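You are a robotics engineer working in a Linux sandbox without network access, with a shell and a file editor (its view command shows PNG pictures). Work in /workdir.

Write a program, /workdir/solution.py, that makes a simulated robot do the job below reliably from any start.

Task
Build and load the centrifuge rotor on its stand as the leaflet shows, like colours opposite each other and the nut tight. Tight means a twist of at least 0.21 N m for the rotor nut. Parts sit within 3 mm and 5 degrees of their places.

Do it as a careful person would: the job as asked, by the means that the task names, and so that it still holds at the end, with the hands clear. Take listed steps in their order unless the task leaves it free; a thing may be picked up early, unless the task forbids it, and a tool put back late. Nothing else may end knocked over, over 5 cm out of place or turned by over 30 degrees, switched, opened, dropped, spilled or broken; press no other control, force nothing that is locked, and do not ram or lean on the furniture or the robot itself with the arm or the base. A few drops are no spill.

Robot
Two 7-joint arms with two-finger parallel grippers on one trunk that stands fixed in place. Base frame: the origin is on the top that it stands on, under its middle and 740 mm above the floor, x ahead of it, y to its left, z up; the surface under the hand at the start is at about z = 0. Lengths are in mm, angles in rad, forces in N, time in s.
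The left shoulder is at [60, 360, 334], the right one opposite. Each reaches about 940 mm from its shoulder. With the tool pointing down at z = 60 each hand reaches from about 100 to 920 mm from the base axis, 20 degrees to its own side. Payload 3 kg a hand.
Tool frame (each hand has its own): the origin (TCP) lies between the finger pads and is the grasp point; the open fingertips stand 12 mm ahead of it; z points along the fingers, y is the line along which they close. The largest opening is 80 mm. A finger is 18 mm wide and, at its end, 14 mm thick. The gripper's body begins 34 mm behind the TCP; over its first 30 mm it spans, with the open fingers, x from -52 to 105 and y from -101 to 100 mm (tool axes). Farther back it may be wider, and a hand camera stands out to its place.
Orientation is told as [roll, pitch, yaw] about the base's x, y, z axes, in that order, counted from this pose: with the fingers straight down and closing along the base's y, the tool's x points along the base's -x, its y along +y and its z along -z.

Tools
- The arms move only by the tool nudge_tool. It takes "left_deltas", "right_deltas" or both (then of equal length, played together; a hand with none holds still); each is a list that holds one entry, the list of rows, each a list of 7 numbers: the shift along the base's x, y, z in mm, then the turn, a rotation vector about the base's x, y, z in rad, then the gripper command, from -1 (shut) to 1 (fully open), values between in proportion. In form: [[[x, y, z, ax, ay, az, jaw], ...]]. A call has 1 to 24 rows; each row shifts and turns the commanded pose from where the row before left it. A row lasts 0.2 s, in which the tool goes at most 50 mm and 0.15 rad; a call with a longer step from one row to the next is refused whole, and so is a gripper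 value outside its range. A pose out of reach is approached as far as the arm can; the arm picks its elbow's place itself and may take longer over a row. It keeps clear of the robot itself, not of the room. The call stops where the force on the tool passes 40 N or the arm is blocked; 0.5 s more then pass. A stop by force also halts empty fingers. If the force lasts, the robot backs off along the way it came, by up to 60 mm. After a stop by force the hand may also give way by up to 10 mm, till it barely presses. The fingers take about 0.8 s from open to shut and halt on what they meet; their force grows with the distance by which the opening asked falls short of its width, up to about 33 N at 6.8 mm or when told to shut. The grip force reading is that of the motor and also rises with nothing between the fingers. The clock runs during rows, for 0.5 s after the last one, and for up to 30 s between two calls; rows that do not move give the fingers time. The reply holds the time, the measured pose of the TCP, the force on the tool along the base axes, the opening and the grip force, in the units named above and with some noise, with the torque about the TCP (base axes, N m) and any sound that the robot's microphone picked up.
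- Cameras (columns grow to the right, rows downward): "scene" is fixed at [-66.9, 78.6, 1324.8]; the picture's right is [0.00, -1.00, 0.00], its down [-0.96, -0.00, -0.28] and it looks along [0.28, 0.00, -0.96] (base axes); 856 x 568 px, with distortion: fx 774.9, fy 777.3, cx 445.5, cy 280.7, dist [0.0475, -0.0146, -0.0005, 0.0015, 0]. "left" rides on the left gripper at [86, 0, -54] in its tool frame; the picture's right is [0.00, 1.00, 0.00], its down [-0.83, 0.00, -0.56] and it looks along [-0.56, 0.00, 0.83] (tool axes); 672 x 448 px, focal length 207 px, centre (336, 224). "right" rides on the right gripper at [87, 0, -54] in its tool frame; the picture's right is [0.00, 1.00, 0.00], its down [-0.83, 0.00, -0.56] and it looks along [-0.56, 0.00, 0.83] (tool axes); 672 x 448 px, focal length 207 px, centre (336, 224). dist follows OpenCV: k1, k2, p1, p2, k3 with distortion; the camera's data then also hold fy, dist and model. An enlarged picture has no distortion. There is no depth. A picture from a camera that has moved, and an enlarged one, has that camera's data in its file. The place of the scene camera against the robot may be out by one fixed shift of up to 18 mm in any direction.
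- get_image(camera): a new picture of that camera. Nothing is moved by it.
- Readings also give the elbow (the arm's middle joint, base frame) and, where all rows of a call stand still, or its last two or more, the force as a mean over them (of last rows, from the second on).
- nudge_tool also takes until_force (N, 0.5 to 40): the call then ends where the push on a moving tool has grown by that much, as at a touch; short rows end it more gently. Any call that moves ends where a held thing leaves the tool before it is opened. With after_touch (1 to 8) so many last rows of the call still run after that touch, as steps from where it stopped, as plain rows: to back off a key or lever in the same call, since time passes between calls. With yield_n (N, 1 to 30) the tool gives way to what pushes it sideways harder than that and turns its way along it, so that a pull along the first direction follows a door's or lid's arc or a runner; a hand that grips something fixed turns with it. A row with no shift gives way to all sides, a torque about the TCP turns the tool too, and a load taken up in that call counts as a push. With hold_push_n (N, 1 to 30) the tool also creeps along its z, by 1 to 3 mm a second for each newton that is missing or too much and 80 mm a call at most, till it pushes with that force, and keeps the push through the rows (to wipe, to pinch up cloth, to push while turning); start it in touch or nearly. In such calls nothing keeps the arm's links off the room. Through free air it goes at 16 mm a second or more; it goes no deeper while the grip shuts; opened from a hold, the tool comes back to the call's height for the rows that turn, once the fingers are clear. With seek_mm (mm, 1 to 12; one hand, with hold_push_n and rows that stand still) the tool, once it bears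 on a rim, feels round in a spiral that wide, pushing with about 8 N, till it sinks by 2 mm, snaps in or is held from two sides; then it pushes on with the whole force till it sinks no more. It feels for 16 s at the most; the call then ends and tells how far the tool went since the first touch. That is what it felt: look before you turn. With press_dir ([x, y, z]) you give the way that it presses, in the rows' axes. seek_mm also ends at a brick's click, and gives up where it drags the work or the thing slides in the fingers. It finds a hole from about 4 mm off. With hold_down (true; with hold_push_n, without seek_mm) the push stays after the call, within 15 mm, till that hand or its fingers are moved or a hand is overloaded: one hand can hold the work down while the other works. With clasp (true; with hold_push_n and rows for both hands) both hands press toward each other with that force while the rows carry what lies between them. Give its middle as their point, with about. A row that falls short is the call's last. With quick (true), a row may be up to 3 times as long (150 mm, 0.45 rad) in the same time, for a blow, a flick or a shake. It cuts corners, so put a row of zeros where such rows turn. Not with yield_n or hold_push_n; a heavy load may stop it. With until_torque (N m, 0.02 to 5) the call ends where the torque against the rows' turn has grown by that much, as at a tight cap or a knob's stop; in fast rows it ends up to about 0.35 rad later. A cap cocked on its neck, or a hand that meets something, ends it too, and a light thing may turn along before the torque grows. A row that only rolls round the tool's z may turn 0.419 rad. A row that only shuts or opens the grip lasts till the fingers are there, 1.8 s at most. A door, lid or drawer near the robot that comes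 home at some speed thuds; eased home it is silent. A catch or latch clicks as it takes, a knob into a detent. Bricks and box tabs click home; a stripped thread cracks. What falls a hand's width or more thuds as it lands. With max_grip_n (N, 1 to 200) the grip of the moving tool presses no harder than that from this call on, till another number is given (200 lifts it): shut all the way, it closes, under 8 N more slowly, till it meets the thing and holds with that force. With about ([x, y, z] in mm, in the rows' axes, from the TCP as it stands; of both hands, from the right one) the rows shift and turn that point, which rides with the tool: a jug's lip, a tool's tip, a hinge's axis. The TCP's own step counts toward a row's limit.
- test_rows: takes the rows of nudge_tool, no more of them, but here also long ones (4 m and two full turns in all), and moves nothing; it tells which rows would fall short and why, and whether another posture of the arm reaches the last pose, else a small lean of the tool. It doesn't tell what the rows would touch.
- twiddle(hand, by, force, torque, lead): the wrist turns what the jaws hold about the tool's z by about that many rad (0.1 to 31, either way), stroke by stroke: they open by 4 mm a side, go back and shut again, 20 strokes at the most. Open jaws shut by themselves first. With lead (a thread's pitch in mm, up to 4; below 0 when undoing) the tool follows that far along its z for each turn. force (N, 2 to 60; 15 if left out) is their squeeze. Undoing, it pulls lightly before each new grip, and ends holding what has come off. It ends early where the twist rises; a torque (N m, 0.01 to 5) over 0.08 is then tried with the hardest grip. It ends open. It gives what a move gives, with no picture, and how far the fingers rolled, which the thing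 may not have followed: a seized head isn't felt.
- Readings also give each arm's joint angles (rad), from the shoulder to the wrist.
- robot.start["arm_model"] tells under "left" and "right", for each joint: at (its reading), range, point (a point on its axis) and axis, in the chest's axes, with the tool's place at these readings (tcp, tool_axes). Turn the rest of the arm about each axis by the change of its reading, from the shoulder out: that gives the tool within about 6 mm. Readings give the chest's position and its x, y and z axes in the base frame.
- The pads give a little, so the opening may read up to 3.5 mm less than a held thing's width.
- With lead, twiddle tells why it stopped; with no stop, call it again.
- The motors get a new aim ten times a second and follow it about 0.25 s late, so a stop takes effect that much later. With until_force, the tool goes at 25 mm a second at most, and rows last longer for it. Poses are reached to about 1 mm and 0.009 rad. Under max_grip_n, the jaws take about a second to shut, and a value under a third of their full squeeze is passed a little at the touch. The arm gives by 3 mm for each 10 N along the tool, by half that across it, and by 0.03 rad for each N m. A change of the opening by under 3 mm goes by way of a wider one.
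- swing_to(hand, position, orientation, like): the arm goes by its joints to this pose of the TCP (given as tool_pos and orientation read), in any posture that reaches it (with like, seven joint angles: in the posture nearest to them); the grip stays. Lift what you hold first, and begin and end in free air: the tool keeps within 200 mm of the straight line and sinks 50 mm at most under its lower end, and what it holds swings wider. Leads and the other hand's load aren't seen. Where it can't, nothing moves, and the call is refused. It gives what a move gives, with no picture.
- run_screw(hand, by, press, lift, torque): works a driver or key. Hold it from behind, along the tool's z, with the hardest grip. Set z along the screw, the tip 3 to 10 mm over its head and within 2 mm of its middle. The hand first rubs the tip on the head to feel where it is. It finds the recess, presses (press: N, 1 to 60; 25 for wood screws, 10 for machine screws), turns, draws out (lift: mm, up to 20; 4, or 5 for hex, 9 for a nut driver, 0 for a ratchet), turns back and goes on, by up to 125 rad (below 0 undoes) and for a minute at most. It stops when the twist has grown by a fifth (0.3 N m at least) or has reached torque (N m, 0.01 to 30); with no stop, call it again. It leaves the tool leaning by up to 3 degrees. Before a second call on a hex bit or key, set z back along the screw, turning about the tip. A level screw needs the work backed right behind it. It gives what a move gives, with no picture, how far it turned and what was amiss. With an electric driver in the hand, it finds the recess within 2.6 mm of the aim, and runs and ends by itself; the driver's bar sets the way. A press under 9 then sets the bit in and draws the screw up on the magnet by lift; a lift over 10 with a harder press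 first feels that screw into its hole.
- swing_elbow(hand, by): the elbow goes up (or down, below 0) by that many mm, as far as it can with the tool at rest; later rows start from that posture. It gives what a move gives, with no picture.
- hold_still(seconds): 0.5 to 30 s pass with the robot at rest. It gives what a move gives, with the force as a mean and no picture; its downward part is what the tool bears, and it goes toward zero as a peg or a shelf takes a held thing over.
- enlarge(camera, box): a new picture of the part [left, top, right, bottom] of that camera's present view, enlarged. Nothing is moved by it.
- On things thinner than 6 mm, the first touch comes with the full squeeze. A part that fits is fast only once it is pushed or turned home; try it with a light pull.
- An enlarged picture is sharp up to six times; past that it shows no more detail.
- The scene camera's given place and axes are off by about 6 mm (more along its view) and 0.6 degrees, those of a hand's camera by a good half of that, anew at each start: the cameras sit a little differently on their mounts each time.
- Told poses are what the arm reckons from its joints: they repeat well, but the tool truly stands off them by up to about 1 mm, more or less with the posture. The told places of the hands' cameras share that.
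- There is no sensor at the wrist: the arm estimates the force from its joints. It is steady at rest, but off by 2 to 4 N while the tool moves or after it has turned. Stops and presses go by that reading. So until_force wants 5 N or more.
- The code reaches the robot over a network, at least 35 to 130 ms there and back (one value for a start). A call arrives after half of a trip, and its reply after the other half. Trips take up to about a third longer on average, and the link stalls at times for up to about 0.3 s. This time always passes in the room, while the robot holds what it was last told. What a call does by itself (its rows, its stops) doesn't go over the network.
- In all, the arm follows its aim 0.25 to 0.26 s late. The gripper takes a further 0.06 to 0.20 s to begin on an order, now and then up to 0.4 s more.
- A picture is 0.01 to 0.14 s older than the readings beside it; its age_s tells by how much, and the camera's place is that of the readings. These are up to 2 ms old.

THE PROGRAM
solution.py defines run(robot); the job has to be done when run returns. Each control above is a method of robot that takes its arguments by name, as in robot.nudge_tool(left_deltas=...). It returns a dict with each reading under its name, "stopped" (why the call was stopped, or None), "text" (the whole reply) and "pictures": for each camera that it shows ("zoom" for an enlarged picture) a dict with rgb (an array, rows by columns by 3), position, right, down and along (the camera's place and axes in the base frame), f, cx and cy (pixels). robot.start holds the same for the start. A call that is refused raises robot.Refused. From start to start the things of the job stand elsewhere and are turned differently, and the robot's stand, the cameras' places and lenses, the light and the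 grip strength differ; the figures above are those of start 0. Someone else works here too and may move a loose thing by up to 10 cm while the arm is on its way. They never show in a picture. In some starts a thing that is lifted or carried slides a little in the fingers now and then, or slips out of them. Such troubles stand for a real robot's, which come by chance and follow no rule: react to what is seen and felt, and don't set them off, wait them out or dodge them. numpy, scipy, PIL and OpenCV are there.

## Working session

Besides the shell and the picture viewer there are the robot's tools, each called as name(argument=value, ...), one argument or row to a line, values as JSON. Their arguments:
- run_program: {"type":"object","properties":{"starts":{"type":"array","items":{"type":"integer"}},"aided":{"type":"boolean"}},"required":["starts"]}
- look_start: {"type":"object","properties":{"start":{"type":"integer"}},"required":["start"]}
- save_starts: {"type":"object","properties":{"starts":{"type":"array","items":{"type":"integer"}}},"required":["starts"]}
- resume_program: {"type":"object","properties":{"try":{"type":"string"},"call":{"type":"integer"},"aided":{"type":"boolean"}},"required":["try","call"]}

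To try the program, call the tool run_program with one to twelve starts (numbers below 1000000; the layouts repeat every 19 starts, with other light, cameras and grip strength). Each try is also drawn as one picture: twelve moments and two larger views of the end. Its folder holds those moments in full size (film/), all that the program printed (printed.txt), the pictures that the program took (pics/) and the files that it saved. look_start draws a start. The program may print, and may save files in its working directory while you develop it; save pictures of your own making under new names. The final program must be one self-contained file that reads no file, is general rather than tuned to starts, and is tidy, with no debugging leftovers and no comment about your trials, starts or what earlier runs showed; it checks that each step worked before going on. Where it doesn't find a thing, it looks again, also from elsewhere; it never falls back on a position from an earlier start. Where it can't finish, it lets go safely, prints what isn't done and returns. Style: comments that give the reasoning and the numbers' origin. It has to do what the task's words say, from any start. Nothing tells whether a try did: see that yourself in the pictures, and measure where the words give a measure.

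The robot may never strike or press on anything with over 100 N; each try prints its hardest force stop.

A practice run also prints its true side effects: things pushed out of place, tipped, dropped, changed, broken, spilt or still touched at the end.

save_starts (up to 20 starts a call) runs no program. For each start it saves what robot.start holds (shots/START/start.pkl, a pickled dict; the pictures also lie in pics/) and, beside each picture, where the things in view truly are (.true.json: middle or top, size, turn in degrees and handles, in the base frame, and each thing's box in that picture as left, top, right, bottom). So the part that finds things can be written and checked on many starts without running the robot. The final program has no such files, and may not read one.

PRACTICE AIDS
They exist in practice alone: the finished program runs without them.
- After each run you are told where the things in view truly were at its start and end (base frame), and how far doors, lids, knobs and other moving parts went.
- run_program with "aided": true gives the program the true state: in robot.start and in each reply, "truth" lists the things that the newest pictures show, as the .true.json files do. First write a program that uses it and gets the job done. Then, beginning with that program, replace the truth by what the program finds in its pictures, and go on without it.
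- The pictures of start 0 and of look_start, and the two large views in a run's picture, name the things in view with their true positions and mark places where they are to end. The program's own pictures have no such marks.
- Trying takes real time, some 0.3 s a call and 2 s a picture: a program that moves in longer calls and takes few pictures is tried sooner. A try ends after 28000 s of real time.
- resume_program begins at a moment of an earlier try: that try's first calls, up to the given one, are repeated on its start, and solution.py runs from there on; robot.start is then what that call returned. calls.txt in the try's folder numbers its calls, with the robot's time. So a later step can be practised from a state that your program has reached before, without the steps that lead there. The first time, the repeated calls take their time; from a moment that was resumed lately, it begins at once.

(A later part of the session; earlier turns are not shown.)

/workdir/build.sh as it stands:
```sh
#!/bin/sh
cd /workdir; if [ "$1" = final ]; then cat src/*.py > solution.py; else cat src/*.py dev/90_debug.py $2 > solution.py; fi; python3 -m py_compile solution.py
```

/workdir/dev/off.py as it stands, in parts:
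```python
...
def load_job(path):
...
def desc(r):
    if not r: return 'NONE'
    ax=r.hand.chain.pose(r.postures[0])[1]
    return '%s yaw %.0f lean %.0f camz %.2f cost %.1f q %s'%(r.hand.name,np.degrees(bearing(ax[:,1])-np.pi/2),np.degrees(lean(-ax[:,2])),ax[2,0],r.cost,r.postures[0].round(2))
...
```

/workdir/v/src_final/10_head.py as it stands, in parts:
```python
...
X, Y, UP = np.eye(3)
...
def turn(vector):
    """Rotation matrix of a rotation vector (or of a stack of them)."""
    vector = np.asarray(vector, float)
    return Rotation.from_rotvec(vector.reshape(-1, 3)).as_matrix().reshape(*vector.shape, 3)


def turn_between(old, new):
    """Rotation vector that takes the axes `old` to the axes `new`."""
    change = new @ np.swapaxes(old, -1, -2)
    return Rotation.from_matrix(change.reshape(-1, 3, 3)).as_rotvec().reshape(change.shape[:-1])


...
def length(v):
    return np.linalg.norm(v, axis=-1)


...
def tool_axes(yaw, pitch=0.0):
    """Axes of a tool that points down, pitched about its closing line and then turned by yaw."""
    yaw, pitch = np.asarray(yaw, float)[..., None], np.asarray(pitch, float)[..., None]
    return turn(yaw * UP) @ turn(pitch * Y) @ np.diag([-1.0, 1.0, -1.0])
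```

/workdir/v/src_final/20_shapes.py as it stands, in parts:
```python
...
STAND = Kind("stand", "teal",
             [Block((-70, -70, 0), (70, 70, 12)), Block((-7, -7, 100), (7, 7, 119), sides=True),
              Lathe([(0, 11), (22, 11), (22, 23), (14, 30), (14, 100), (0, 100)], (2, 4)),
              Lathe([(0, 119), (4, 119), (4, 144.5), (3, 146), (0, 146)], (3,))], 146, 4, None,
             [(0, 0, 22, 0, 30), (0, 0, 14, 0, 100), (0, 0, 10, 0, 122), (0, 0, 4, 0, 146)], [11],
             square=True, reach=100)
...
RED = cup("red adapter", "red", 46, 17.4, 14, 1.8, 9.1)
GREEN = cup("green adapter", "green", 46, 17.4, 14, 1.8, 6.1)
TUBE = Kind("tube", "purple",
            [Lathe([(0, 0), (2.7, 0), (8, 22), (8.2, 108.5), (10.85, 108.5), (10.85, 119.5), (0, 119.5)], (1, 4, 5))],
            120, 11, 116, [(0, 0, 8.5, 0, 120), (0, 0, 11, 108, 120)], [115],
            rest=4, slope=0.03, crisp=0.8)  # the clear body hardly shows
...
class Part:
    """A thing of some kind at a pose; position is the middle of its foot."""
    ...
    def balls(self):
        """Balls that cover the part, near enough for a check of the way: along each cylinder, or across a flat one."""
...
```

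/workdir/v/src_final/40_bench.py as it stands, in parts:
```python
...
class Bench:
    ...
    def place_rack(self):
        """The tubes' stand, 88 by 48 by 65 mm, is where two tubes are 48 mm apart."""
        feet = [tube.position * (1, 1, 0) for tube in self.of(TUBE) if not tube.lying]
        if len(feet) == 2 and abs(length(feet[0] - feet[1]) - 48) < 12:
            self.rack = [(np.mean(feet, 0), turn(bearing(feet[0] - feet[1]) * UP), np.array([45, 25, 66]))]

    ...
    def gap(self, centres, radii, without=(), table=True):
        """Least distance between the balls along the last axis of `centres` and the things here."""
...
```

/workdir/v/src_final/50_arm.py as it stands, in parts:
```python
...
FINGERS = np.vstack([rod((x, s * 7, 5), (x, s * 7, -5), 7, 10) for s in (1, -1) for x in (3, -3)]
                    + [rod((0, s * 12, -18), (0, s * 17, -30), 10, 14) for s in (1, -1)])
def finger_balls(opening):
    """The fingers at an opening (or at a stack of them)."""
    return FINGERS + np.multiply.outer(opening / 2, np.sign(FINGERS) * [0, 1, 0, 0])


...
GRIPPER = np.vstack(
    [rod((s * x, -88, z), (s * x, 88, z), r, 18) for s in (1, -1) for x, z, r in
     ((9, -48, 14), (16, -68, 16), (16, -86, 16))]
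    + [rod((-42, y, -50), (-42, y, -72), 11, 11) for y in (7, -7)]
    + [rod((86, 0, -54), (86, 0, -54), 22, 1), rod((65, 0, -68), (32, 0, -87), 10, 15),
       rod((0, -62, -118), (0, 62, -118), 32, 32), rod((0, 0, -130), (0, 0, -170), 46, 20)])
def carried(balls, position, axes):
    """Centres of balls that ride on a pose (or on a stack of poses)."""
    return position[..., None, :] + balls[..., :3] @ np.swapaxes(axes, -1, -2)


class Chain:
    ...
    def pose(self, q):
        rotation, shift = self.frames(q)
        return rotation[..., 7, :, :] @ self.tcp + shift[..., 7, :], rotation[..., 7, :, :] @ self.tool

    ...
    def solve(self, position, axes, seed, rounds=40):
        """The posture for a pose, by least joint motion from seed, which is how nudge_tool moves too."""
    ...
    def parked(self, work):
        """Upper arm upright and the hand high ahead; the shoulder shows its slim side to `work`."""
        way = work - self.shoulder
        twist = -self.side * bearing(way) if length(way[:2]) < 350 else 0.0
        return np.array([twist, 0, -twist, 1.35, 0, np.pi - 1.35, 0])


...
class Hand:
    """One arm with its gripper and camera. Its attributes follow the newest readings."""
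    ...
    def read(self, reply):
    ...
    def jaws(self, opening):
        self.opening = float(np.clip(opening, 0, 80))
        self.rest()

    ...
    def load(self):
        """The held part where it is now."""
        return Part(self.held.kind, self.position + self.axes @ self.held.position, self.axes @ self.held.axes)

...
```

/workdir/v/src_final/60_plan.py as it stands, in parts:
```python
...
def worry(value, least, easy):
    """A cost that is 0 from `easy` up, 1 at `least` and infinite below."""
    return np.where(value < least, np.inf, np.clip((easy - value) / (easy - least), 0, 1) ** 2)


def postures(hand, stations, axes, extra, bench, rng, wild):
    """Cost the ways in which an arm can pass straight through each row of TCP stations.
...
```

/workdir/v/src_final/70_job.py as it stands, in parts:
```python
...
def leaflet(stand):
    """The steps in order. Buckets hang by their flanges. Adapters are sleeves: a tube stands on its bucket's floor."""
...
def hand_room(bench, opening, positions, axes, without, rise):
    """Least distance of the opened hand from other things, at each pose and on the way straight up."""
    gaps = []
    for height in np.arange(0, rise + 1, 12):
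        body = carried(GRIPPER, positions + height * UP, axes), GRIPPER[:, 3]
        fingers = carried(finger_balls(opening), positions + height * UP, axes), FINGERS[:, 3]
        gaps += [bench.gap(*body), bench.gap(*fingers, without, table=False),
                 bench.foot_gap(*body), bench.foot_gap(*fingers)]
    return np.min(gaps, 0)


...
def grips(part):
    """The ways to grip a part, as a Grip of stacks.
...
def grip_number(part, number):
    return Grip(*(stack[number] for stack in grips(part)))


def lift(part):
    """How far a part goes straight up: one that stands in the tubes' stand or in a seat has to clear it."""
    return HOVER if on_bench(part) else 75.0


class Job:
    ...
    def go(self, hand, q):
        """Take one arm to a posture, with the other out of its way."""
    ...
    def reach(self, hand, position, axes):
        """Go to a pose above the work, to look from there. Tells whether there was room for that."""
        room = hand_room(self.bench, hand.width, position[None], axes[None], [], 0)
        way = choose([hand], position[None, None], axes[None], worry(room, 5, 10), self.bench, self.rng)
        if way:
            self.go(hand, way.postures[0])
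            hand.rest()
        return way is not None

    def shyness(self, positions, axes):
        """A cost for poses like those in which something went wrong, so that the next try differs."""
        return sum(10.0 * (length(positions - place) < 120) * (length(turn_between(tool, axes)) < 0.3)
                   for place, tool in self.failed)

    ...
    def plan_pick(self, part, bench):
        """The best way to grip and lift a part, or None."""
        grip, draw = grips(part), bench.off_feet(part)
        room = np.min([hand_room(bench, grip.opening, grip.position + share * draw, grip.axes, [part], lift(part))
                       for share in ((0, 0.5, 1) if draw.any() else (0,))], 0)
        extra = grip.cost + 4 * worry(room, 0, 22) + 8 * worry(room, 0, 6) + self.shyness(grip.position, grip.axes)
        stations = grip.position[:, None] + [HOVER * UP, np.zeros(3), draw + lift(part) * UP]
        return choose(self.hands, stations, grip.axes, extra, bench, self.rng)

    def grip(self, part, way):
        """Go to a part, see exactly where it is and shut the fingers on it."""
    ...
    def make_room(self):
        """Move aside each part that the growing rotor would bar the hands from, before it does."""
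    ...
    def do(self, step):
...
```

View /workdir/runs/055_start143/film.png

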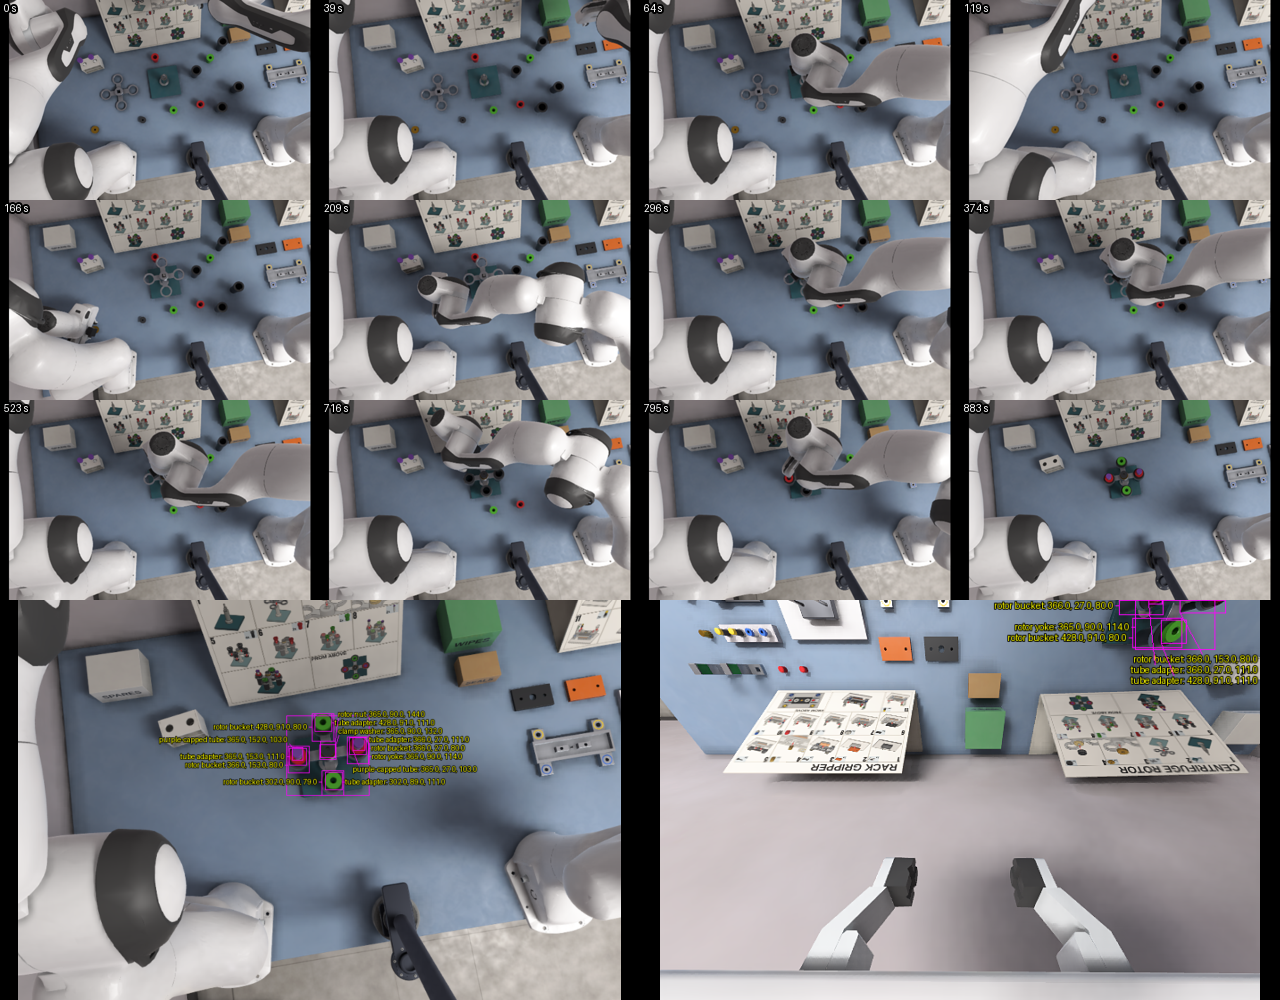

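```bash
cd /workdir/runs/055_start143 && cat printed.txt; sed -n 330,470p calls.txt | awk '{printf "%s | ", $0} NR%5==0{print ""}'; echo; ls pics | tail -150 | grep png | tr '\n' ' '
```

```text
Setback at the red adapter: the left arm did not arrive (stopped (left hand): the force on the tool passed its limit at 40 N (the readings are from after the stop); the commanded pose is now the measured one).
The rotor is built and loaded, and its nut is tight.
330 557.5 s get_image | 331 557.9 s enlarge | 332 559.4 s nudge_tool | 333 561.0 s nudge_tool | 334 562.6 s nudge_tool | 
335 564.3 s nudge_tool | 336 565.9 s swing_to | 337 567.3 s swing_to | 338 568.4 s swing_to | 339 569.1 s nudge_tool | 
340 569.1 s enlarge | 341 569.7 s enlarge | 342 571.1 s nudge_tool | 343 572.1 s nudge_tool | 344 576.1 s nudge_tool | 
345 577.1 s nudge_tool | 346 578.4 s nudge_tool | 347 578.5 s enlarge | 348 580.6 s swing_to | 349 581.8 s swing_to | 
350 583.2 s swing_to | 351 584.8 s swing_to | 352 585.5 s nudge_tool | 353 585.6 s get_image | 354 586.0 s enlarge | 
355 587.5 s nudge_tool | 356 589.0 s nudge_tool | 357 590.7 s nudge_tool | 358 592.3 s nudge_tool | 359 594.7 s swing_to | 
360 596.1 s swing_to | 361 596.9 s nudge_tool | 362 597.0 s enlarge | 363 597.5 s enlarge | 364 598.8 s nudge_tool | 
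365 599.8 s nudge_tool | 366 603.8 s nudge_tool | 367 604.9 s nudge_tool | 368 606.3 s nudge_tool | 369 606.4 s enlarge | 
370 608.4 s swing_to | 371 610.1 s swing_to | 372 611.9 s swing_to | 373 612.6 s nudge_tool | 374 612.7 s get_image | 
375 613.1 s enlarge | 376 614.5 s nudge_tool | 377 616.1 s nudge_tool | 378 617.8 s nudge_tool | 379 619.3 s nudge_tool | 
380 621.0 s swing_to | 381 622.5 s swing_to | 382 623.3 s nudge_tool | 383 623.3 s enlarge | 384 623.9 s enlarge | 
385 625.2 s nudge_tool | 386 626.1 s nudge_tool | 387 630.2 s nudge_tool | 388 631.2 s nudge_tool | 389 632.5 s nudge_tool | 
390 632.6 s enlarge | 391 634.9 s swing_to | 392 636.2 s swing_to | 393 637.7 s swing_to | 394 640.8 s nudge_tool | 
395 642.7 s swing_to | 396 643.4 s nudge_tool | 397 643.5 s get_image | 398 645.4 s swing_to | 399 646.2 s nudge_tool | 
400 646.2 s get_image | 401 649.2 s swing_to | 402 652.0 s swing_to | 403 652.8 s nudge_tool | 404 652.9 s get_image | 
405 655.7 s swing_to | 406 656.4 s nudge_tool | 407 656.5 s get_image | 408 657.8 s swing_to | 409 658.5 s nudge_tool | 
410 658.6 s get_image | 411 660.5 s swing_to | 412 662.2 s swing_to | 413 664.1 s swing_to | 414 665.9 s swing_to | 
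415 667.4 s swing_to | 416 668.3 s nudge_tool | 417 668.4 s get_image | 418 670.4 s swing_to | 419 671.1 s nudge_tool | 
420 671.2 s get_image | 421 674.0 s swing_to | 422 676.8 s swing_to | 423 677.5 s nudge_tool | 424 677.6 s get_image | 
425 679.6 s swing_to | 426 680.4 s nudge_tool | 427 680.4 s get_image | 428 681.9 s swing_to | 429 682.6 s nudge_tool | 
430 682.7 s get_image | 431 684.3 s swing_to | 432 685.8 s swing_to | 433 686.6 s nudge_tool | 434 686.6 s enlarge | 
435 709.7 s swing_to | 436 712.0 s swing_to | 437 712.9 s swing_to | 438 714.0 s nudge_tool | 439 714.1 s get_image | 
440 714.3 s enlarge | 441 715.7 s nudge_tool | 442 717.3 s nudge_tool | 443 719.0 s nudge_tool | 444 720.5 s nudge_tool | 
445 721.7 s swing_to | 446 722.8 s swing_to | 447 723.6 s nudge_tool | 448 723.6 s enlarge | 449 724.1 s enlarge | 
450 725.2 s nudge_tool | 451 726.2 s nudge_tool | 452 728.6 s nudge_tool | 453 729.7 s nudge_tool | 454 731.1 s nudge_tool | 
455 731.1 s enlarge | 456 733.2 s swing_to | 457 736.1 s swing_to | 458 738.9 s swing_to | 459 740.8 s swing_to | 
460 742.5 s swing_to | 461 743.5 s nudge_tool | 462 743.5 s get_image | 463 743.8 s enlarge | 464 745.2 s nudge_tool | 
465 746.7 s nudge_tool | 466 748.2 s nudge_tool | 467 749.7 s nudge_tool | 468 751.2 s swing_to | 469 752.1 s swing_to | 
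470 752.9 s nudge_tool | 
277_zoom.png 283_zoom.png 288_zoom.png 294_zoom.png 300_zoom.png 305_zoom.png 311_zoom.png 316_zoom.png 322_zoom.png 327_zoom.png 332_zoom.png 337_zoom.png 344_zoom.png 348_zoom.png 351_right.png 352_zoom.png 360_zoom.png 361_zoom.png 367_zoom.png 374_left.png 375_zoom.png 384_zoom.png 385_zoom.png 391_zoom.png 398_left.png 399_zoom.png 407_zoom.png 408_zoom.png 414_zoom.png 420_left.png 421_zoom.png 429_zoom.png 430_zoom.png 436_zoom.png 443_left.png 447_left.png 451_left.png 454_left.png 457_left.png 464_right.png 467_right.png 471_right.png 475_right.png 478_right.png 482_zoom.png 487_right.png 488_zoom.png 497_zoom.png 498_zoom.png 504_zoom.png 511_left.png 512_zoom.png 520_zoom.png 521_zoom.png 531_zoom.png 538_right.png 539_zoom.png 548_zoom.png 549_zoom.png 556_zoom.png 560_right.png 561_zoom.png 569_zoom.png 570_zoom.png 576_zoom.png 582_left.png 583_zoom.png 592_zoom.png 593_zoom.png 599_zoom.png 603_left.png 604_zoom.png 613_zoom.png 614_zoom.png 620_zoom.png 
```

```bash
cd /workdir && cp solution.py v/solution_final_055.py && cat > solution.py <<'EOF'
import pickle, numpy as np
def run(robot):
    s = robot.start
    print({k: v for k, v in s.items() if k not in ("pictures", "arm_model", "truth")})
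    pickle.dump({k: v for k, v in s.items()}, open("reply.pkl", "wb"))
    for c in ("scene", "left", "right"):
        robot.get_image(camera=c)
    robot.enlarge(camera="scene", box=[250, 60, 650, 330])
EOF
```

```text
(no output)
```

resume_program(
  try="055_start143",
  call=393,
  aided=true,
)

```text
start 143: the program ran to its end; ended at 635 s after 4 calls; force stops 2, the hardest at 40 N; side effects: cr yoke is still touched; picture: runs/056_start143/film.png
truly, at the start (base frame, mm): rotor yoke middle [350.0, 304.0, 14.0], turned -89.0 degrees; clamp washer middle [197.0, 437.0, 4.0], turned -4.0 degrees; rotor bucket middle [377.0, -56.0, 43.0], turned -37.0 degrees; tube adapter middle [480.0, 114.0, 23.0], turned -33.0 degrees; rotor bucket middle [199.0, -135.0, 43.0], turned 141.0 degrees; tube adapter middle [434.0, -136.0, 23.0], turned 88.0 degrees; rotor bucket middle [487.0, -195.0, 43.0], turned -4.0 degrees; tube adapter middle [230.0, -53.0, 23.0], turned 165.0 degrees; rotor bucket middle [276.0, -223.0, 43.0], turned 7.0 degrees; tube adapter middle [224.0, 70.0, 23.0], turned -19.0 degrees; purple-capped tube middle [498.0, 384.0, 64.0], turned -81.0 degrees; purple-capped tube middle [491.0, 431.0, 64.0], turned -81.0 degrees; rotor nut middle [205.0, 215.0, 8.0], turned 164.0 degrees; tube stand middle [494.0, 407.0, 33.0], turned -81.0 degrees; carton of spares middle [645.0, 540.0, 30.0], turned -90.0 degrees; leaflet middle [644.0, 95.0, 133.0], turned -89.0 degrees
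truly, at the end (base frame, mm): rotor yoke middle [365.0, 90.0, 114.0], turned -94.0 degrees; clamp washer middle [364.0, 90.0, 132.0], turned -21.0 degrees; rotor bucket middle [421.0, 72.0, 139.0], turned -34.0 degrees; tube adapter middle [480.0, 114.0, 23.0], turned -33.0 degrees; rotor bucket middle [368.0, 153.0, 79.0], turned 172.0 degrees; tube adapter middle [434.0, -136.0, 23.0], turned 88.0 degrees; rotor bucket middle [348.0, 32.0, 140.0], turned 16.0 degrees; tube adapter middle [230.0, -53.0, 23.0], turned 165.0 degrees; rotor bucket middle [302.0, 94.0, 79.0], turned 36.0 degrees; tube adapter middle [224.0, 70.0, 23.0], turned -19.0 degrees; rotor nut middle [365.0, 90.0, 144.0], turned 159.0 degrees; rotor stand middle [365.0, 90.0, 73.0], turned -90.0 degrees; leaflet middle [644.0, 95.0, 133.0], turned -89.0 degrees; tube stand middle [494.0, 407.0, 33.0], turned -81.0 degrees; carton of seals middle [530.0, -295.0, 20.0], turned -90.0 degrees; carton of wipes middle [645.0, -290.0, 38.0], turned -90.0 degrees
{'stopped': 'stopped (left hand): the force on the tool passed its limit at 40 N (the readings are from after the stop); the commanded pose is now the measured one', 'text': 'time: 634.8\nleft_tool_pos: [483.1, 112.6, 117.6]\nleft_orientation: [-0.003, 0.475, -0.52]\nleft_ft_force: [0.1, -0.3, 4.5]\nleft_moment: [-0.11, 0.13, -0.14]\nleft_gripper_width: 60.5\nleft_grasp_force: 0.0\nleft_joint angles: [0.531, 0.412, -0.003, 2.056, 0.009, 1.148, 0.002]\nleft_elbow: [233.9, 258.1, 591.1]\nright_tool_pos: [587.5, -359.9, 608.4]\nright_orientation: [-0.002, -0.002, 0.0]\nright_ft_force: [-1.4, -2.1, -1.8]\nright_moment: [0.34, -0.18, 0.39]\nright_gripper_width: 60.9\nright_grasp_force: 0.1\nright_joint angles: [0.859, 0.0, -0.857, 1.347, -0.002, 1.792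, 0.0]\nright_elbow: [143.0, -360.1, 649.7]\nchest position: [0.0, -0.0, 334.0]\nchest axes: [[1.0, 0.0, 0.0001], [0.0, 1.0, 0.0], [-0.0001, 0.0, 1.0]]\nstops so far: 2, the hardest at 40 N\nstopped (left hand): the force on the tool passed its limit at 40 N (the readings are from after the stop); the commanded pose is now the measured one', 'time': 634.8, 'left_tool_pos': [483.1, 112.6, 117.6], 'left_orientation': [-0.003, 0.475, -0.52], 'left_ft_force': [0.1, -0.3, 4.5], 'left_moment': [-0.11, 0.13, -0.14], 'left_gripper_width': 60.5, 'left_grasp_force': 0.0, 'left_joint angles': [0.531, 0.412, -0.003, 2.056, 0.009, 1.148, 0.002], 'left_elbow': [233.9, 258.1, 591.1], 'right_tool_pos': [587.5, -359.9, 608.4], 'right_orientation': [-0.002, -0.002, 0.0], 'right_ft_force': [-1.4, -2.1, -1.8], 'right_moment': [0.34, -0.18, 0.39], 'right_gripper_width': 60.9, 'right_grasp_force': 0.1, 'right_joint angles': [0.859, 0.0, -0.857, 1.347, -0.002, 1.792, 0.0], 'right_elbow': [143.0, -360.1, 649.7], 'chest position': [0.0, -0.0, 334.0], 'chest axes': [[1.0, 0.0, 0.0001], [0.0, 1.0, 0.0], [-0.0001, 0.0, 1.0]], 'stops so far': '2, the hardest at 40 N', 'stopped (left hand)': 'the force on the tool passed its limit at 40 N (the readings are from after the stop); the commanded pose is now the measured one'}
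```

```bash
cd /workdir && ./build.sh final && md5sum solution.py v/solution_final_055.py && ls runs/056_start143 runs/056_start143/pics runs/056_start143/film | head -60; tail -8 runs/056_start143/calls.txt
```

```text
476c66ef6d897fa9e607ec75fc0dd366  solution.py
476c66ef6d897fa9e607ec75fc0dd366  v/solution_final_055.py
runs/056_start143:
calls.txt
film
film.png
pics
printed.txt
reply.pkl
solution.py

runs/056_start143/film:
00_0s.png
01_25s.png
02_50s.png
03_90s.png
04_133s.png
05_166s.png
06_206s.png
07_259s.png
08_324s.png
09_457s.png
10_566s.png
11_635s.png

runs/056_start143/pics:
441_scene.json
441_scene.png
442_left.json
442_left.png
443_right.json
443_right.png
444_zoom.json
444_zoom.png
390 629.9 s enlarge
391 632.0 s swing_to
392 633.3 s swing_to
393 634.8 s swing_to
394 634.8 s get_image
395 634.9 s get_image
396 635.0 s get_image
397 635.1 s enlarge
```

View /workdir/runs/056_start143/film.png

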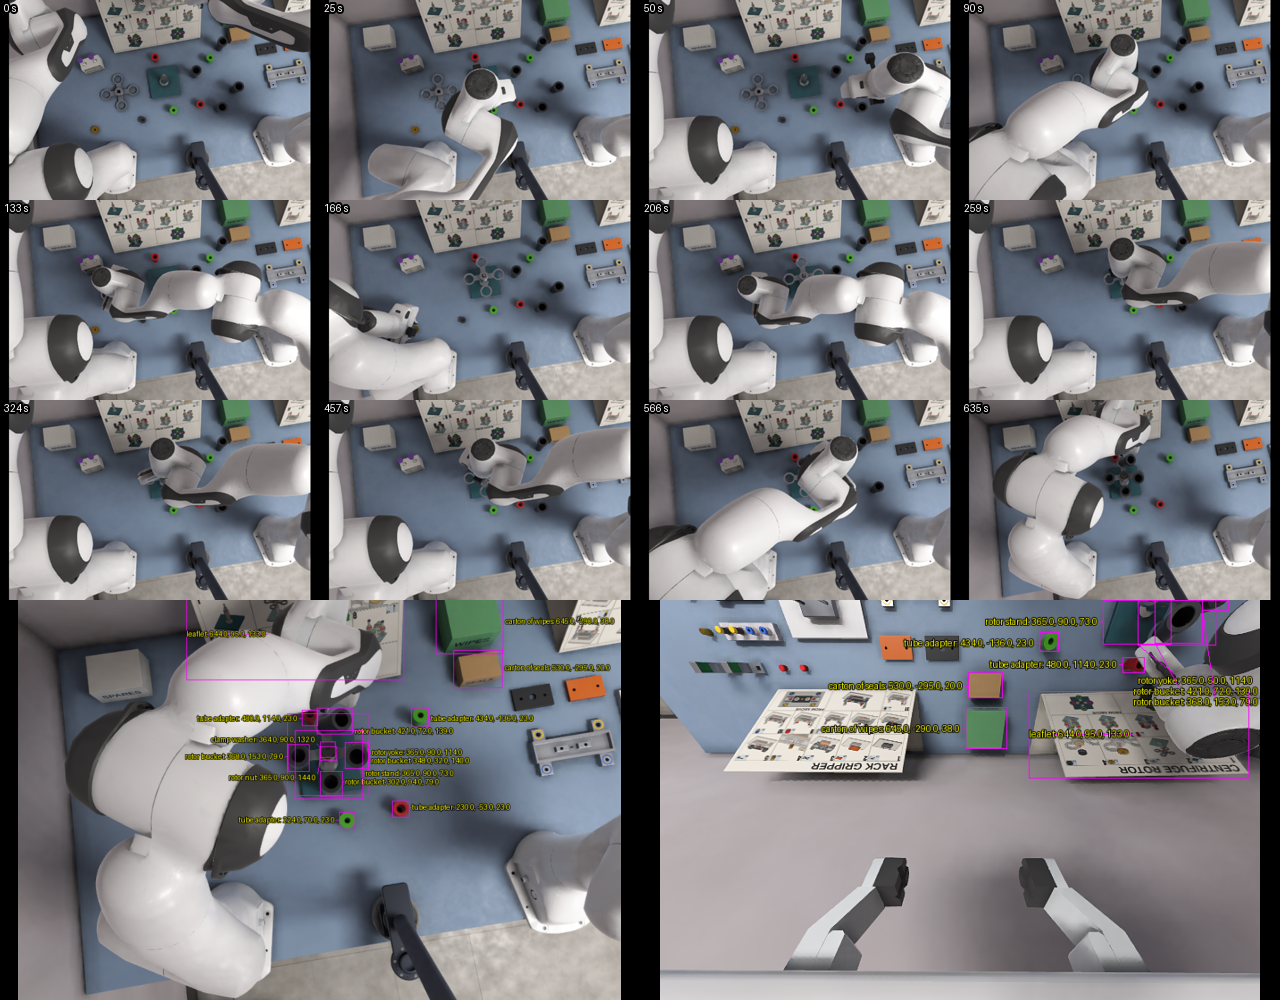

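```bash
cd /workdir && cat dev/off.py; cat res.sh; ls shots | head -40; cat > /tmp/p143.py <<'EOF'
import pickle, numpy as np
exec(open('/workdir/solution.py').read())
R=pickle.load(open('/workdir/runs/056_start143/reply.pkl','rb'))
print(R.keys())
EOF
python3 /tmp/p143.py
```

```text
import sys,os,pickle,glob,numpy as np
os.chdir('/tmp')
src=''.join(open(f).read() for f in sorted(glob.glob('/workdir/src/*.py')))
exec(compile(src,'sol','exec'))
K={k.name:k for k in (STAND,YOKE,WASHER,NUT,BUCKET,RED,GREEN,TUBE)}
def load_job(path):
    D=pickle.load(open('/workdir/'+path,'rb'))
    class R: start=D['start']; Refused=KeyError
    for p in R.start['pictures'].values(): p['rgb']=np.zeros((*p['shape'],3),np.uint8)
    job=Job(R); b=job.bench; mk=lambda t:Part(K[t[0]],t[1],t[2])
    b.stand,b.loose,b.boxes,b.walls,b.rack=mk(D['stand']),[mk(t) for t in D['loose']],D['boxes'],D['walls'],D['rack']
    job.steps=leaflet(b.stand)
    for t in D['steps']:
        if t: b.fitted.append(job.steps.pop(0).part)
    return job
def desc(r):
    if not r: return 'NONE'
    ax=r.hand.chain.pose(r.postures[0])[1]
    return '%s yaw %.0f lean %.0f camz %.2f cost %.1f q %s'%(r.hand.name,np.degrees(bearing(ax[:,1])-np.pi/2),np.degrees(lean(-ax[:,2])),ax[2,0],r.cost,r.postures[0].round(2))
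def fake_grip(way,part):
    h=way.hand; pos,ax=grip_number(part,way.number)[:2]; h.position,h.axes,h.q=pos,ax,way.postures[1]; h.take(part); return h
def load_survey(path):
    D=pickle.load(open('/workdir/'+path,'rb')); views=[]
    for v in D['views']:
        rgb=cv2.imdecode(v['png'],1); ax=v['axes']
        o=Overview(dict(rgb=rgb,position=v['eye'],right=ax[:,0],down=ax[:,1],along=ax[:,2],f=v['f'],cx=v['centre'][0]+.5,cy=v['centre'][1]+.5),np.zeros(6),np.zeros((0,4)))
        o.clear=np.unpackbits(v['clear'])[:rgb.shape[0]*rgb.shape[1]].reshape(rgb.shape[:2])[:283].copy(); views.append(o)
    return D,views
def draw(view,parts,scale=2):
    im=cv2.resize(view.rgb[...,::-1],None,fx=scale,fy=scale,interpolation=cv2.INTER_CUBIC)
    for P in parts:
        for u in view.project(P.at(P.outline(view)[0])): cv2.circle(im,(int(round((u[0]+.5)*scale-.5)),int(round((u[1]+.5)*scale-.5))),0,(0,255,255),-1)
    return im
def load_fit(path):
    D=pickle.load(open(path,'rb')); ax=D['axes']
    v=View(dict(rgb=cv2.imdecode(D['png'],1),position=D['eye'],right=ax[:,0],down=ax[:,1],along=ax[:,2],f=D['f'],cx=D['centre'][0]+.5,cy=D['centre'][1]+.5))
    mk=lambda t:Part(screen(*[Block(*b) for b in t[3]]) if t[0]=='screen' else K[t[0]],t[1],t[2])
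    return D,v,mk(D['part']),[mk(t) for t in D['others']],mk(D['res'])
#!/bin/sh
# res.sh state.pkl [experiment.py]
cd /workdir; python3 -c "
import base64,sys
open('/tmp/res.py','w').write('\nimport base64\n_RESUME=base64.b64decode(%r)\n'%base64.b64encode(open('$1','rb').read())+(open('$2').read() if '$2' else ''))"
./build.sh dbg /tmp/res.py
0
1
10
11
12
13
14
15
16
17
18
2
3
4
5
6
7
8
9
dict_keys(['stopped', 'text', 'time', 'left_tool_pos', 'left_orientation', 'left_ft_force', 'left_moment', 'left_gripper_width', 'left_grasp_force', 'left_joint angles', 'left_elbow', 'right_tool_pos', 'right_orientation', 'right_ft_force', 'right_moment', 'right_gripper_width', 'right_grasp_force', 'right_joint angles', 'right_elbow', 'chest position', 'chest axes', 'stops so far', 'stopped (left hand)', 'truth', 'pictures', 'arm_model'])
```

save_starts(
  starts=[143],
)

```text
shots/143: start.pkl, pics/000_scene.true.json, pics/000_right.true.json, pics/000_left.true.json
```

View /workdir/runs/056_start143/pics/442_left.png

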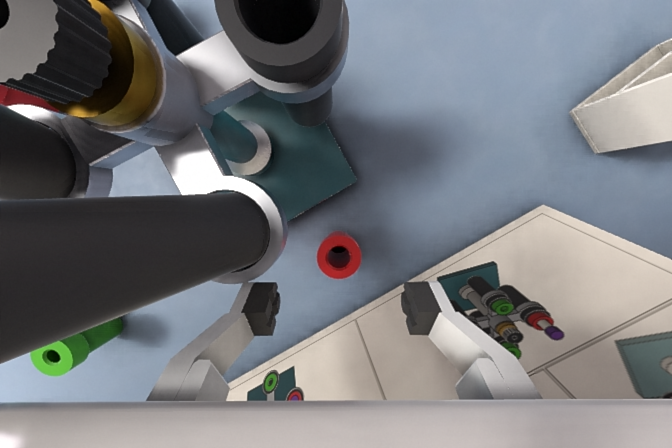

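```bash
cd /workdir && cat > /tmp/p143.py <<'EOF'
exec(open('/workdir/dev/off.py').read())
S=pickle.load(open('/workdir/shots/143/start.pkl','rb'))
class R: start=S; Refused=KeyError
def scene():
    job=Job(R); b=job.bench
    b.stand=Part(STAND,(365,90,0)); job.steps=leaflet(b.stand)
    for _ in range(7): b.fitted.append(job.steps.pop(0).part)
    b.loose=[Part(RED,(480,114,0)),Part(RED,(230,-53,0)),Part(GREEN,(434,-136,0)),Part(GREEN,(224,70,0)),Part(TUBE,(498,384,4)),Part(TUBE,(491,431,4))]
    b.place_rack()
    ax=turn(np.radians(1)*UP)@turn(np.radians(27)*Y); foot=np.array([644,95,133.])-ax@[0,0,148.5]; foot[2]=0
    b.boxes=[(foot+ax@[70,0,150],ax,np.array([70,220,150]))]; b.walls=np.array([790,620.])
    return job
if __name__=='__main__':
    job=scene(); b=job.bench; L,Rr=job.hands
    Rr.q=np.array([0.859,0,-0.857,1.347,0,1.792,0])
    part=b.loose[0]; way=job.plan_pick(part,b); print(desc(way)); g=grip_number(part,way.number); print(g.position,g.opening)
    h=way.hand
    axes=Rotation.from_euler('xyz',[-0.003,0.475,-0.52]).as_matrix()@tool_axes(0)
    G=grips(part); n=int(np.argmin(length(turn_between(G.axes,axes)))); g=grip_number(part,n); print('observed grip',g.position,np.degrees(length(turn_between(g.axes,axes))))
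    for op in (50.8,60.5):
        out=[]
        for dz in range(0,131,10):
            p=g.position+dz*UP
            out.append((int(p[2]),round(float(b.gap(carried(finger_balls(op),p,g.axes),FINGERS[:,3],[part],table=False)),1),round(float(b.gap(carried(GRIPPER,p,g.axes),GRIPPER[:,3])),1)))
        print(op,out)
    p=np.array([483.1,112.6,117.6])
    print('at stop',b.gap(carried(finger_balls(60.5),p,axes),FINGERS[:,3],[part],table=False),b.gap(carried(GRIPPER,p,axes),GRIPPER[:,3]))
EOF
python3 /tmp/p143.py
```

```text
left yaw -30 lean 26 camz 0.44 cost 5.5 q [ 0.53  0.44 -0.    2.09  0.    1.07  0.  ]
[480.         114.          50.73086888] 50.8
observed grip [480.         114.          50.73086888] 1.2574720104804575
50.8 [(50, 7.2, 7.5), (60, 7.2, 7.4), (70, 7.2, 8.8), (80, 7.2, 10.7), (90, 4.1, 14.8), (100, 0.0, 21.3), (110, -0.4, 29.1), (120, 2.3, 37.7), (130, 3.8, 46.8), (140, 11.1, 56.1), (150, 19.9, 64.9), (160, 28.8, 73.6), (170, 38.2, 82.6), (180, 47.8, 91.8)]
60.5 [(50, 5.3, 7.5), (60, 5.3, 7.4), (70, 5.3, 8.8), (80, 5.3, 10.7), (90, 2.5, 14.8), (100, -1.7, 21.3), (110, -2.3, 29.1), (120, 0.4, 37.7), (130, 2.2, 46.8), (140, 10.2, 56.1), (150, 19.1, 64.9), (160, 28.2, 73.6), (170, 37.7, 82.6), (180, 47.4, 91.8)]
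at stop 2.3648226277853954 37.24823819602313
```

```bash
cd /workdir && cat > dev/dry.py <<'EOF'
# dry run of the planning on each layout: least model gap on every swing / glide
exec(open('/workdir/dev/off.py').read().replace("'/workdir/src/*.py'","os.environ.get('SRC','/workdir/src')+'/*.py'"))
import re,time
def first_states():
    out={}
    for d in sorted(glob.glob('/workdir/runs/0*_start*')):
        fs=sorted(glob.glob(d+'/state_*.pkl')); sv=sorted(glob.glob(d+'/survey_*.pkl'))
        if not fs: continue
        try: D=pickle.load(open(fs[0],'rb'))
        except Exception: continue
        if any(D['steps']) or len(D['loose'])!=13 or not sv: continue
        if int(re.findall(r'\d+',os.path.basename(fs[0]))[0])-int(re.findall(r'\d+',os.path.basename(sv[0]))[0])>0: 
            out.setdefault(('moved',int(d.split('start')[1])%19),fs[0][9:]); continue
        out[int(d.split('start')[1])%19]=fs[0][9:]
    return out
REC=[]; CUR={}
def room(h,q,without=()):
    b=CUR['job'].bench; p,a=h.chain.pose(q); g=np.vstack([GRIPPER,finger_balls(h.width)])
    v=[b.gap(carried(g,p,a),g[:,3],without,table=False)]
    if h.held and not CUR.get('glide'):
        l=h.held.balls(); v.append(b.gap(carried(l,p,a),l[:,3],table=False))
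    return float(np.min(v))
def setq(h,q): h.q=np.array(q); h.position,h.axes=h.chain.pose(h.q)
def swing(h,goal,depth=0):
    REC.append((room(h,np.linspace(h.q,goal,30)),CUR['what'],'held' if h.held else 'empty',h.chain.pose(goal)[0].round().tolist())); setq(h,goal)
def rows(h,rows,**o):
    ch=np.sum(rows,0)
    if np.abs(ch).max()>0:
        q,ok=h.chain.solve(h.position+ch[:3],turn(ch[3:])@h.axes,h.q); setq(h,q)
    h.width=h.opening; return {'stopped':None}
Hand.swing,Hand.rows=swing,rows
def shut(h,kind,play=0): h.opening=0; h.width=2*kind.radius
def rows2(h,r,**o):
    w=h.width; out=rows(h,r,**o)
    if h.opening==0: h.width=w
    return out
Hand.rows=rows2; Hand.shut_on=shut; Hand.wide=lambda h:None
strangers=lambda *a:[]
Job.examine=lambda s,h,part,*a,**k:part
Job.check_grip=lambda s,h,trusted:None
Job.tighten=lambda s,h,seated:None
Job.follow_rotor=lambda s:None
_pp=Job.plan_pick
def pp(s,part,b):
    r=_pp(s,part,b)
    if b is s.bench: CUR['what']=(part.kind.name,part.position[:2].round().tolist(),None if r is None else round(float(r.cost),1))
    return r
Job.plan_pick=pp
_pd=Job.put_down
def pd(s,h):
    CUR['aside'].append(CUR['what']); return _pd(s,h)
Job.put_down=pd
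def dry(job,tag):
    CUR['job']=job; REC.clear(); CUR['aside']=[]; t=time.process_time(); CUR['what']='start'
    for h in job.hands: setq(h,h.chain.parked(np.array([900,0,0.])))
    try:
        job.make_room()
        while job.steps:
            job.do(job.steps[0]); job.bench.fitted.append(job.steps.pop(0).part)
        err=''
    except Setback as e: err='SETBACK %s %s'%(e,CUR['what'])
    print(tag,'cpu %.0f'%(time.process_time()-t),err,'aside',CUR['aside'],flush=True)
    for r in sorted(REC,key=lambda r:r[0])[:4]:
        if r[0]<7: print('     %.1f'%r[0],*r[1:],flush=True)
if __name__=='__main__':
    F=first_states()
    for n in map(int,sys.argv[1:]):
        dry(load_job(F.get(n) or F[('moved',n)]),'layout %d%s'%(n,'' if n in F else ' (after make_room)'))
EOF
(python3 dev/dry.py 10 0 1 2 3 4 5 6 7 8 > /tmp/dryA0.txt 2>&1 &  python3 dev/dry.py 9 11 12 13 14 15 16 17 18 > /tmp/dryB0.txt 2>&1; wait); cat /tmp/dryA0.txt /tmp/dryB0.txt
```

```text
layout 10 cpu 15  aside [('washer', [200.0, 437.0], 9.6)]
     1.6 ('red adapter', [480.0, 114.0], 5.5) empty [480.0, 114.0, 96.0]
     4.5 ('red adapter', [480.0, 114.0], 5.5) held [480.0, 114.0, 220.0]
layout 0 cpu 14  aside []
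layout 1 cpu 21  aside [('washer', [91.0, 61.0], 11.3)]
layout 2 cpu 13  aside []
layout 3 (after make_room) cpu 19  aside []
     5.9 ('yoke', [329.0, 177.0], 0.0) held [365.0, -10.0, 189.0]
layout 4 cpu 16  aside []
layout 5 cpu 16  aside []
     6.9 ('yoke', [233.0, 340.0], 3.0) held [365.0, -10.0, 189.0]
layout 6 cpu 17  aside []
layout 7 cpu 16  aside [('nut', [545.0, 245.0], 15.6)]
layout 8 cpu 21  aside []
layout 9 cpu 22  aside [('washer', [497.0, 126.0], 7.8)]
     5.1 ('nut', [248.0, 27.0], 2.6) empty [248.0, 27.0, 61.0]
     5.1 ('nut', [248.0, 27.0], 2.6) held [248.0, 27.0, 150.0]
layout 11 cpu 13  aside []
     5.9 ('yoke', [329.0, 180.0], 0.0) held [365.0, -10.0, 189.0]
layout 12 cpu 18  aside []
     5.3 ('yoke', [238.0, 308.0], 1.0) held [365.0, -60.0, 189.0]
layout 13 cpu 17  aside []
layout 14 (after make_room) cpu 18  aside [('nut', [156.0, 257.0], 11.5)]
layout 15 cpu 24  aside [('washer', [87.0, 17.0], 17.5)]
     4.3 ('washer', [87.0, 17.0], 17.5) held [100.0, 4.0, 150.0]
     4.3 ('washer', [87.0, 17.0], 17.5) empty [100.0, 4.0, 61.0]
layout 16 cpu 23  aside [('washer', [133.0, 236.0], 10.2)]
     6.2 ('red adapter', [90.0, -44.0], 4.9) held [316.0, 27.0, 220.0]
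layout 17 cpu 15  aside [('nut', [206.0, 316.0], 9.5)]
     4.8 ('washer', [234.0, 19.0], 5.5) empty [234.0, 19.0, 58.0]
     4.8 ('washer', [234.0, 19.0], 5.5) held [234.0, 19.0, 150.0]
layout 18 cpu 14  aside []
```

```bash
cd /workdir && cat > /tmp/e.py <<'EOF'
def sub(path, old, new):
    s = open(path).read(); assert s.count(old) == 1, (s.count(old), old); open(path, 'w').write(s.replace(old, new))
p='/workdir/src/70_job.py'
sub(p,"    for height in np.arange(0, rise + 1, 12):\n","    for height in np.linspace(0, rise, int(np.ceil(rise / 12)) + 1):\n")
sub(p,"""        extra = grip.cost + 4 * worry(room, 0, 22) + 8 * worry(room, 0, 6) + self.shyness(grip.position, grip.axes)
""","""        # The rotor's rings overhang the bench 100 mm up. A hand may slant in under them, but only as a last resort.
        above = hand_room(bench, grip.opening, grip.position + draw + lift(part) * UP, grip.axes, [part], 72)
        extra = grip.cost + 4 * worry(room, 0, 22) + 8 * worry(np.minimum(room, np.maximum(above, 0)), 0, 6)
        extra += self.shyness(grip.position, grip.axes)
""")
sub(p,"""        self.go(hand, way.postures[0])
        hand.jaws(grip_number(part, way.number).opening)
""","""        opening = grip_number(part, way.number).opening
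        if hand.opening > opening:  # the room at the part is reckoned for fingers no wider than this
            hand.jaws(opening)
        self.go(hand, way.postures[0])
        hand.jaws(opening)
""")
EOF
python3 /tmp/e.py && awk 'length>120' src/*.py | wc -l; (python3 dev/dry.py 10 0 1 2 3 4 5 6 7 8 > /tmp/dryA1.txt 2>&1 &  python3 dev/dry.py 9 11 12 13 14 15 16 17 18 > /tmp/dryB1.txt 2>&1; wait); cat /tmp/dryA1.txt /tmp/dryB1.txt
```

```text
0
layout 10 cpu 34  aside [('red adapter', [480.0, 114.0], 0.0), ('washer', [200.0, 437.0], 9.6)]
layout 0 cpu 26  aside []
layout 1 cpu 36  aside [('washer', [91.0, 61.0], 11.3)]
layout 2 cpu 21  aside []
layout 3 (after make_room) cpu 26  aside []
     5.9 ('yoke', [329.0, 177.0], 0.0) held [365.0, -10.0, 189.0]
layout 4 cpu 26  aside []
layout 5 cpu 29  aside []
     6.9 ('yoke', [233.0, 340.0], 3.0) held [365.0, -10.0, 189.0]
layout 6 cpu 24  aside []
layout 7 cpu 26  aside [('nut', [545.0, 245.0], 15.6)]
layout 8 cpu 33  aside []
layout 9 cpu 36  aside [('washer', [497.0, 126.0], 7.8)]
     5.1 ('nut', [248.0, 27.0], 2.6) empty [248.0, 27.0, 61.0]
     5.1 ('nut', [248.0, 27.0], 2.6) held [248.0, 27.0, 150.0]
layout 11 cpu 22  aside []
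     5.9 ('yoke', [329.0, 180.0], 0.0) held [365.0, -10.0, 189.0]
layout 12 cpu 25  aside []
     5.3 ('yoke', [238.0, 308.0], 1.0) held [365.0, -60.0, 189.0]
layout 13 cpu 26  aside []
layout 14 (after make_room) cpu 23  aside [('nut', [156.0, 257.0], 11.5)]
layout 15 cpu 39  aside [('washer', [87.0, 17.0], 24.8)]
     4.3 ('washer', [87.0, 17.0], 24.8) held [100.0, 4.0, 150.0]
     4.3 ('washer', [87.0, 17.0], 24.8) empty [100.0, 4.0, 61.0]
layout 16 cpu 34  aside [('washer', [133.0, 236.0], 10.2)]
     6.2 ('red adapter', [90.0, -44.0], 4.9) held [316.0, 27.0, 220.0]
layout 17 cpu 26  aside [('nut', [206.0, 316.0], 9.5)]
     4.8 ('washer', [234.0, 19.0], 5.5) empty [234.0, 19.0, 58.0]
     4.8 ('washer', [234.0, 19.0], 5.5) held [234.0, 19.0, 150.0]
layout 18 cpu 21  aside []
```

```bash
cd /workdir && rm -rf v/src_final2 && cp -r src v/src_final2 && ./build.sh final && cp solution.py v/solution_final_057.py && md5sum solution.py && diff v/solution_final_055.py solution.py
```

```text
f2f29f01f99a3f29c13bbed52d79eeec  solution.py
1257c1257
<     for height in np.arange(0, rise + 1, 12):
---
>     for height in np.linspace(0, rise, int(np.ceil(rise / 12)) + 1):
1451c1451,1454
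<         extra = grip.cost + 4 * worry(room, 0, 22) + 8 * worry(room, 0, 6) + self.shyness(grip.position, grip.axes)
---
>         # The rotor's rings overhang the bench 100 mm up. A hand may slant in under them, but only as a last resort.
>         above = hand_room(bench, grip.opening, grip.position + draw + lift(part) * UP, grip.axes, [part], 72)
>         extra = grip.cost + 4 * worry(room, 0, 22) + 8 * worry(np.minimum(room, np.maximum(above, 0)), 0, 6)
>         extra += self.shyness(grip.position, grip.axes)
1457a1461,1463
>         opening = grip_number(part, way.number).opening
>         if hand.opening > opening:  # the room at the part is reckoned for fingers no wider than this
>             hand.jaws(opening)
1459c1465
<         hand.jaws(grip_number(part, way.number).opening)
---
>         hand.jaws(opening)
```

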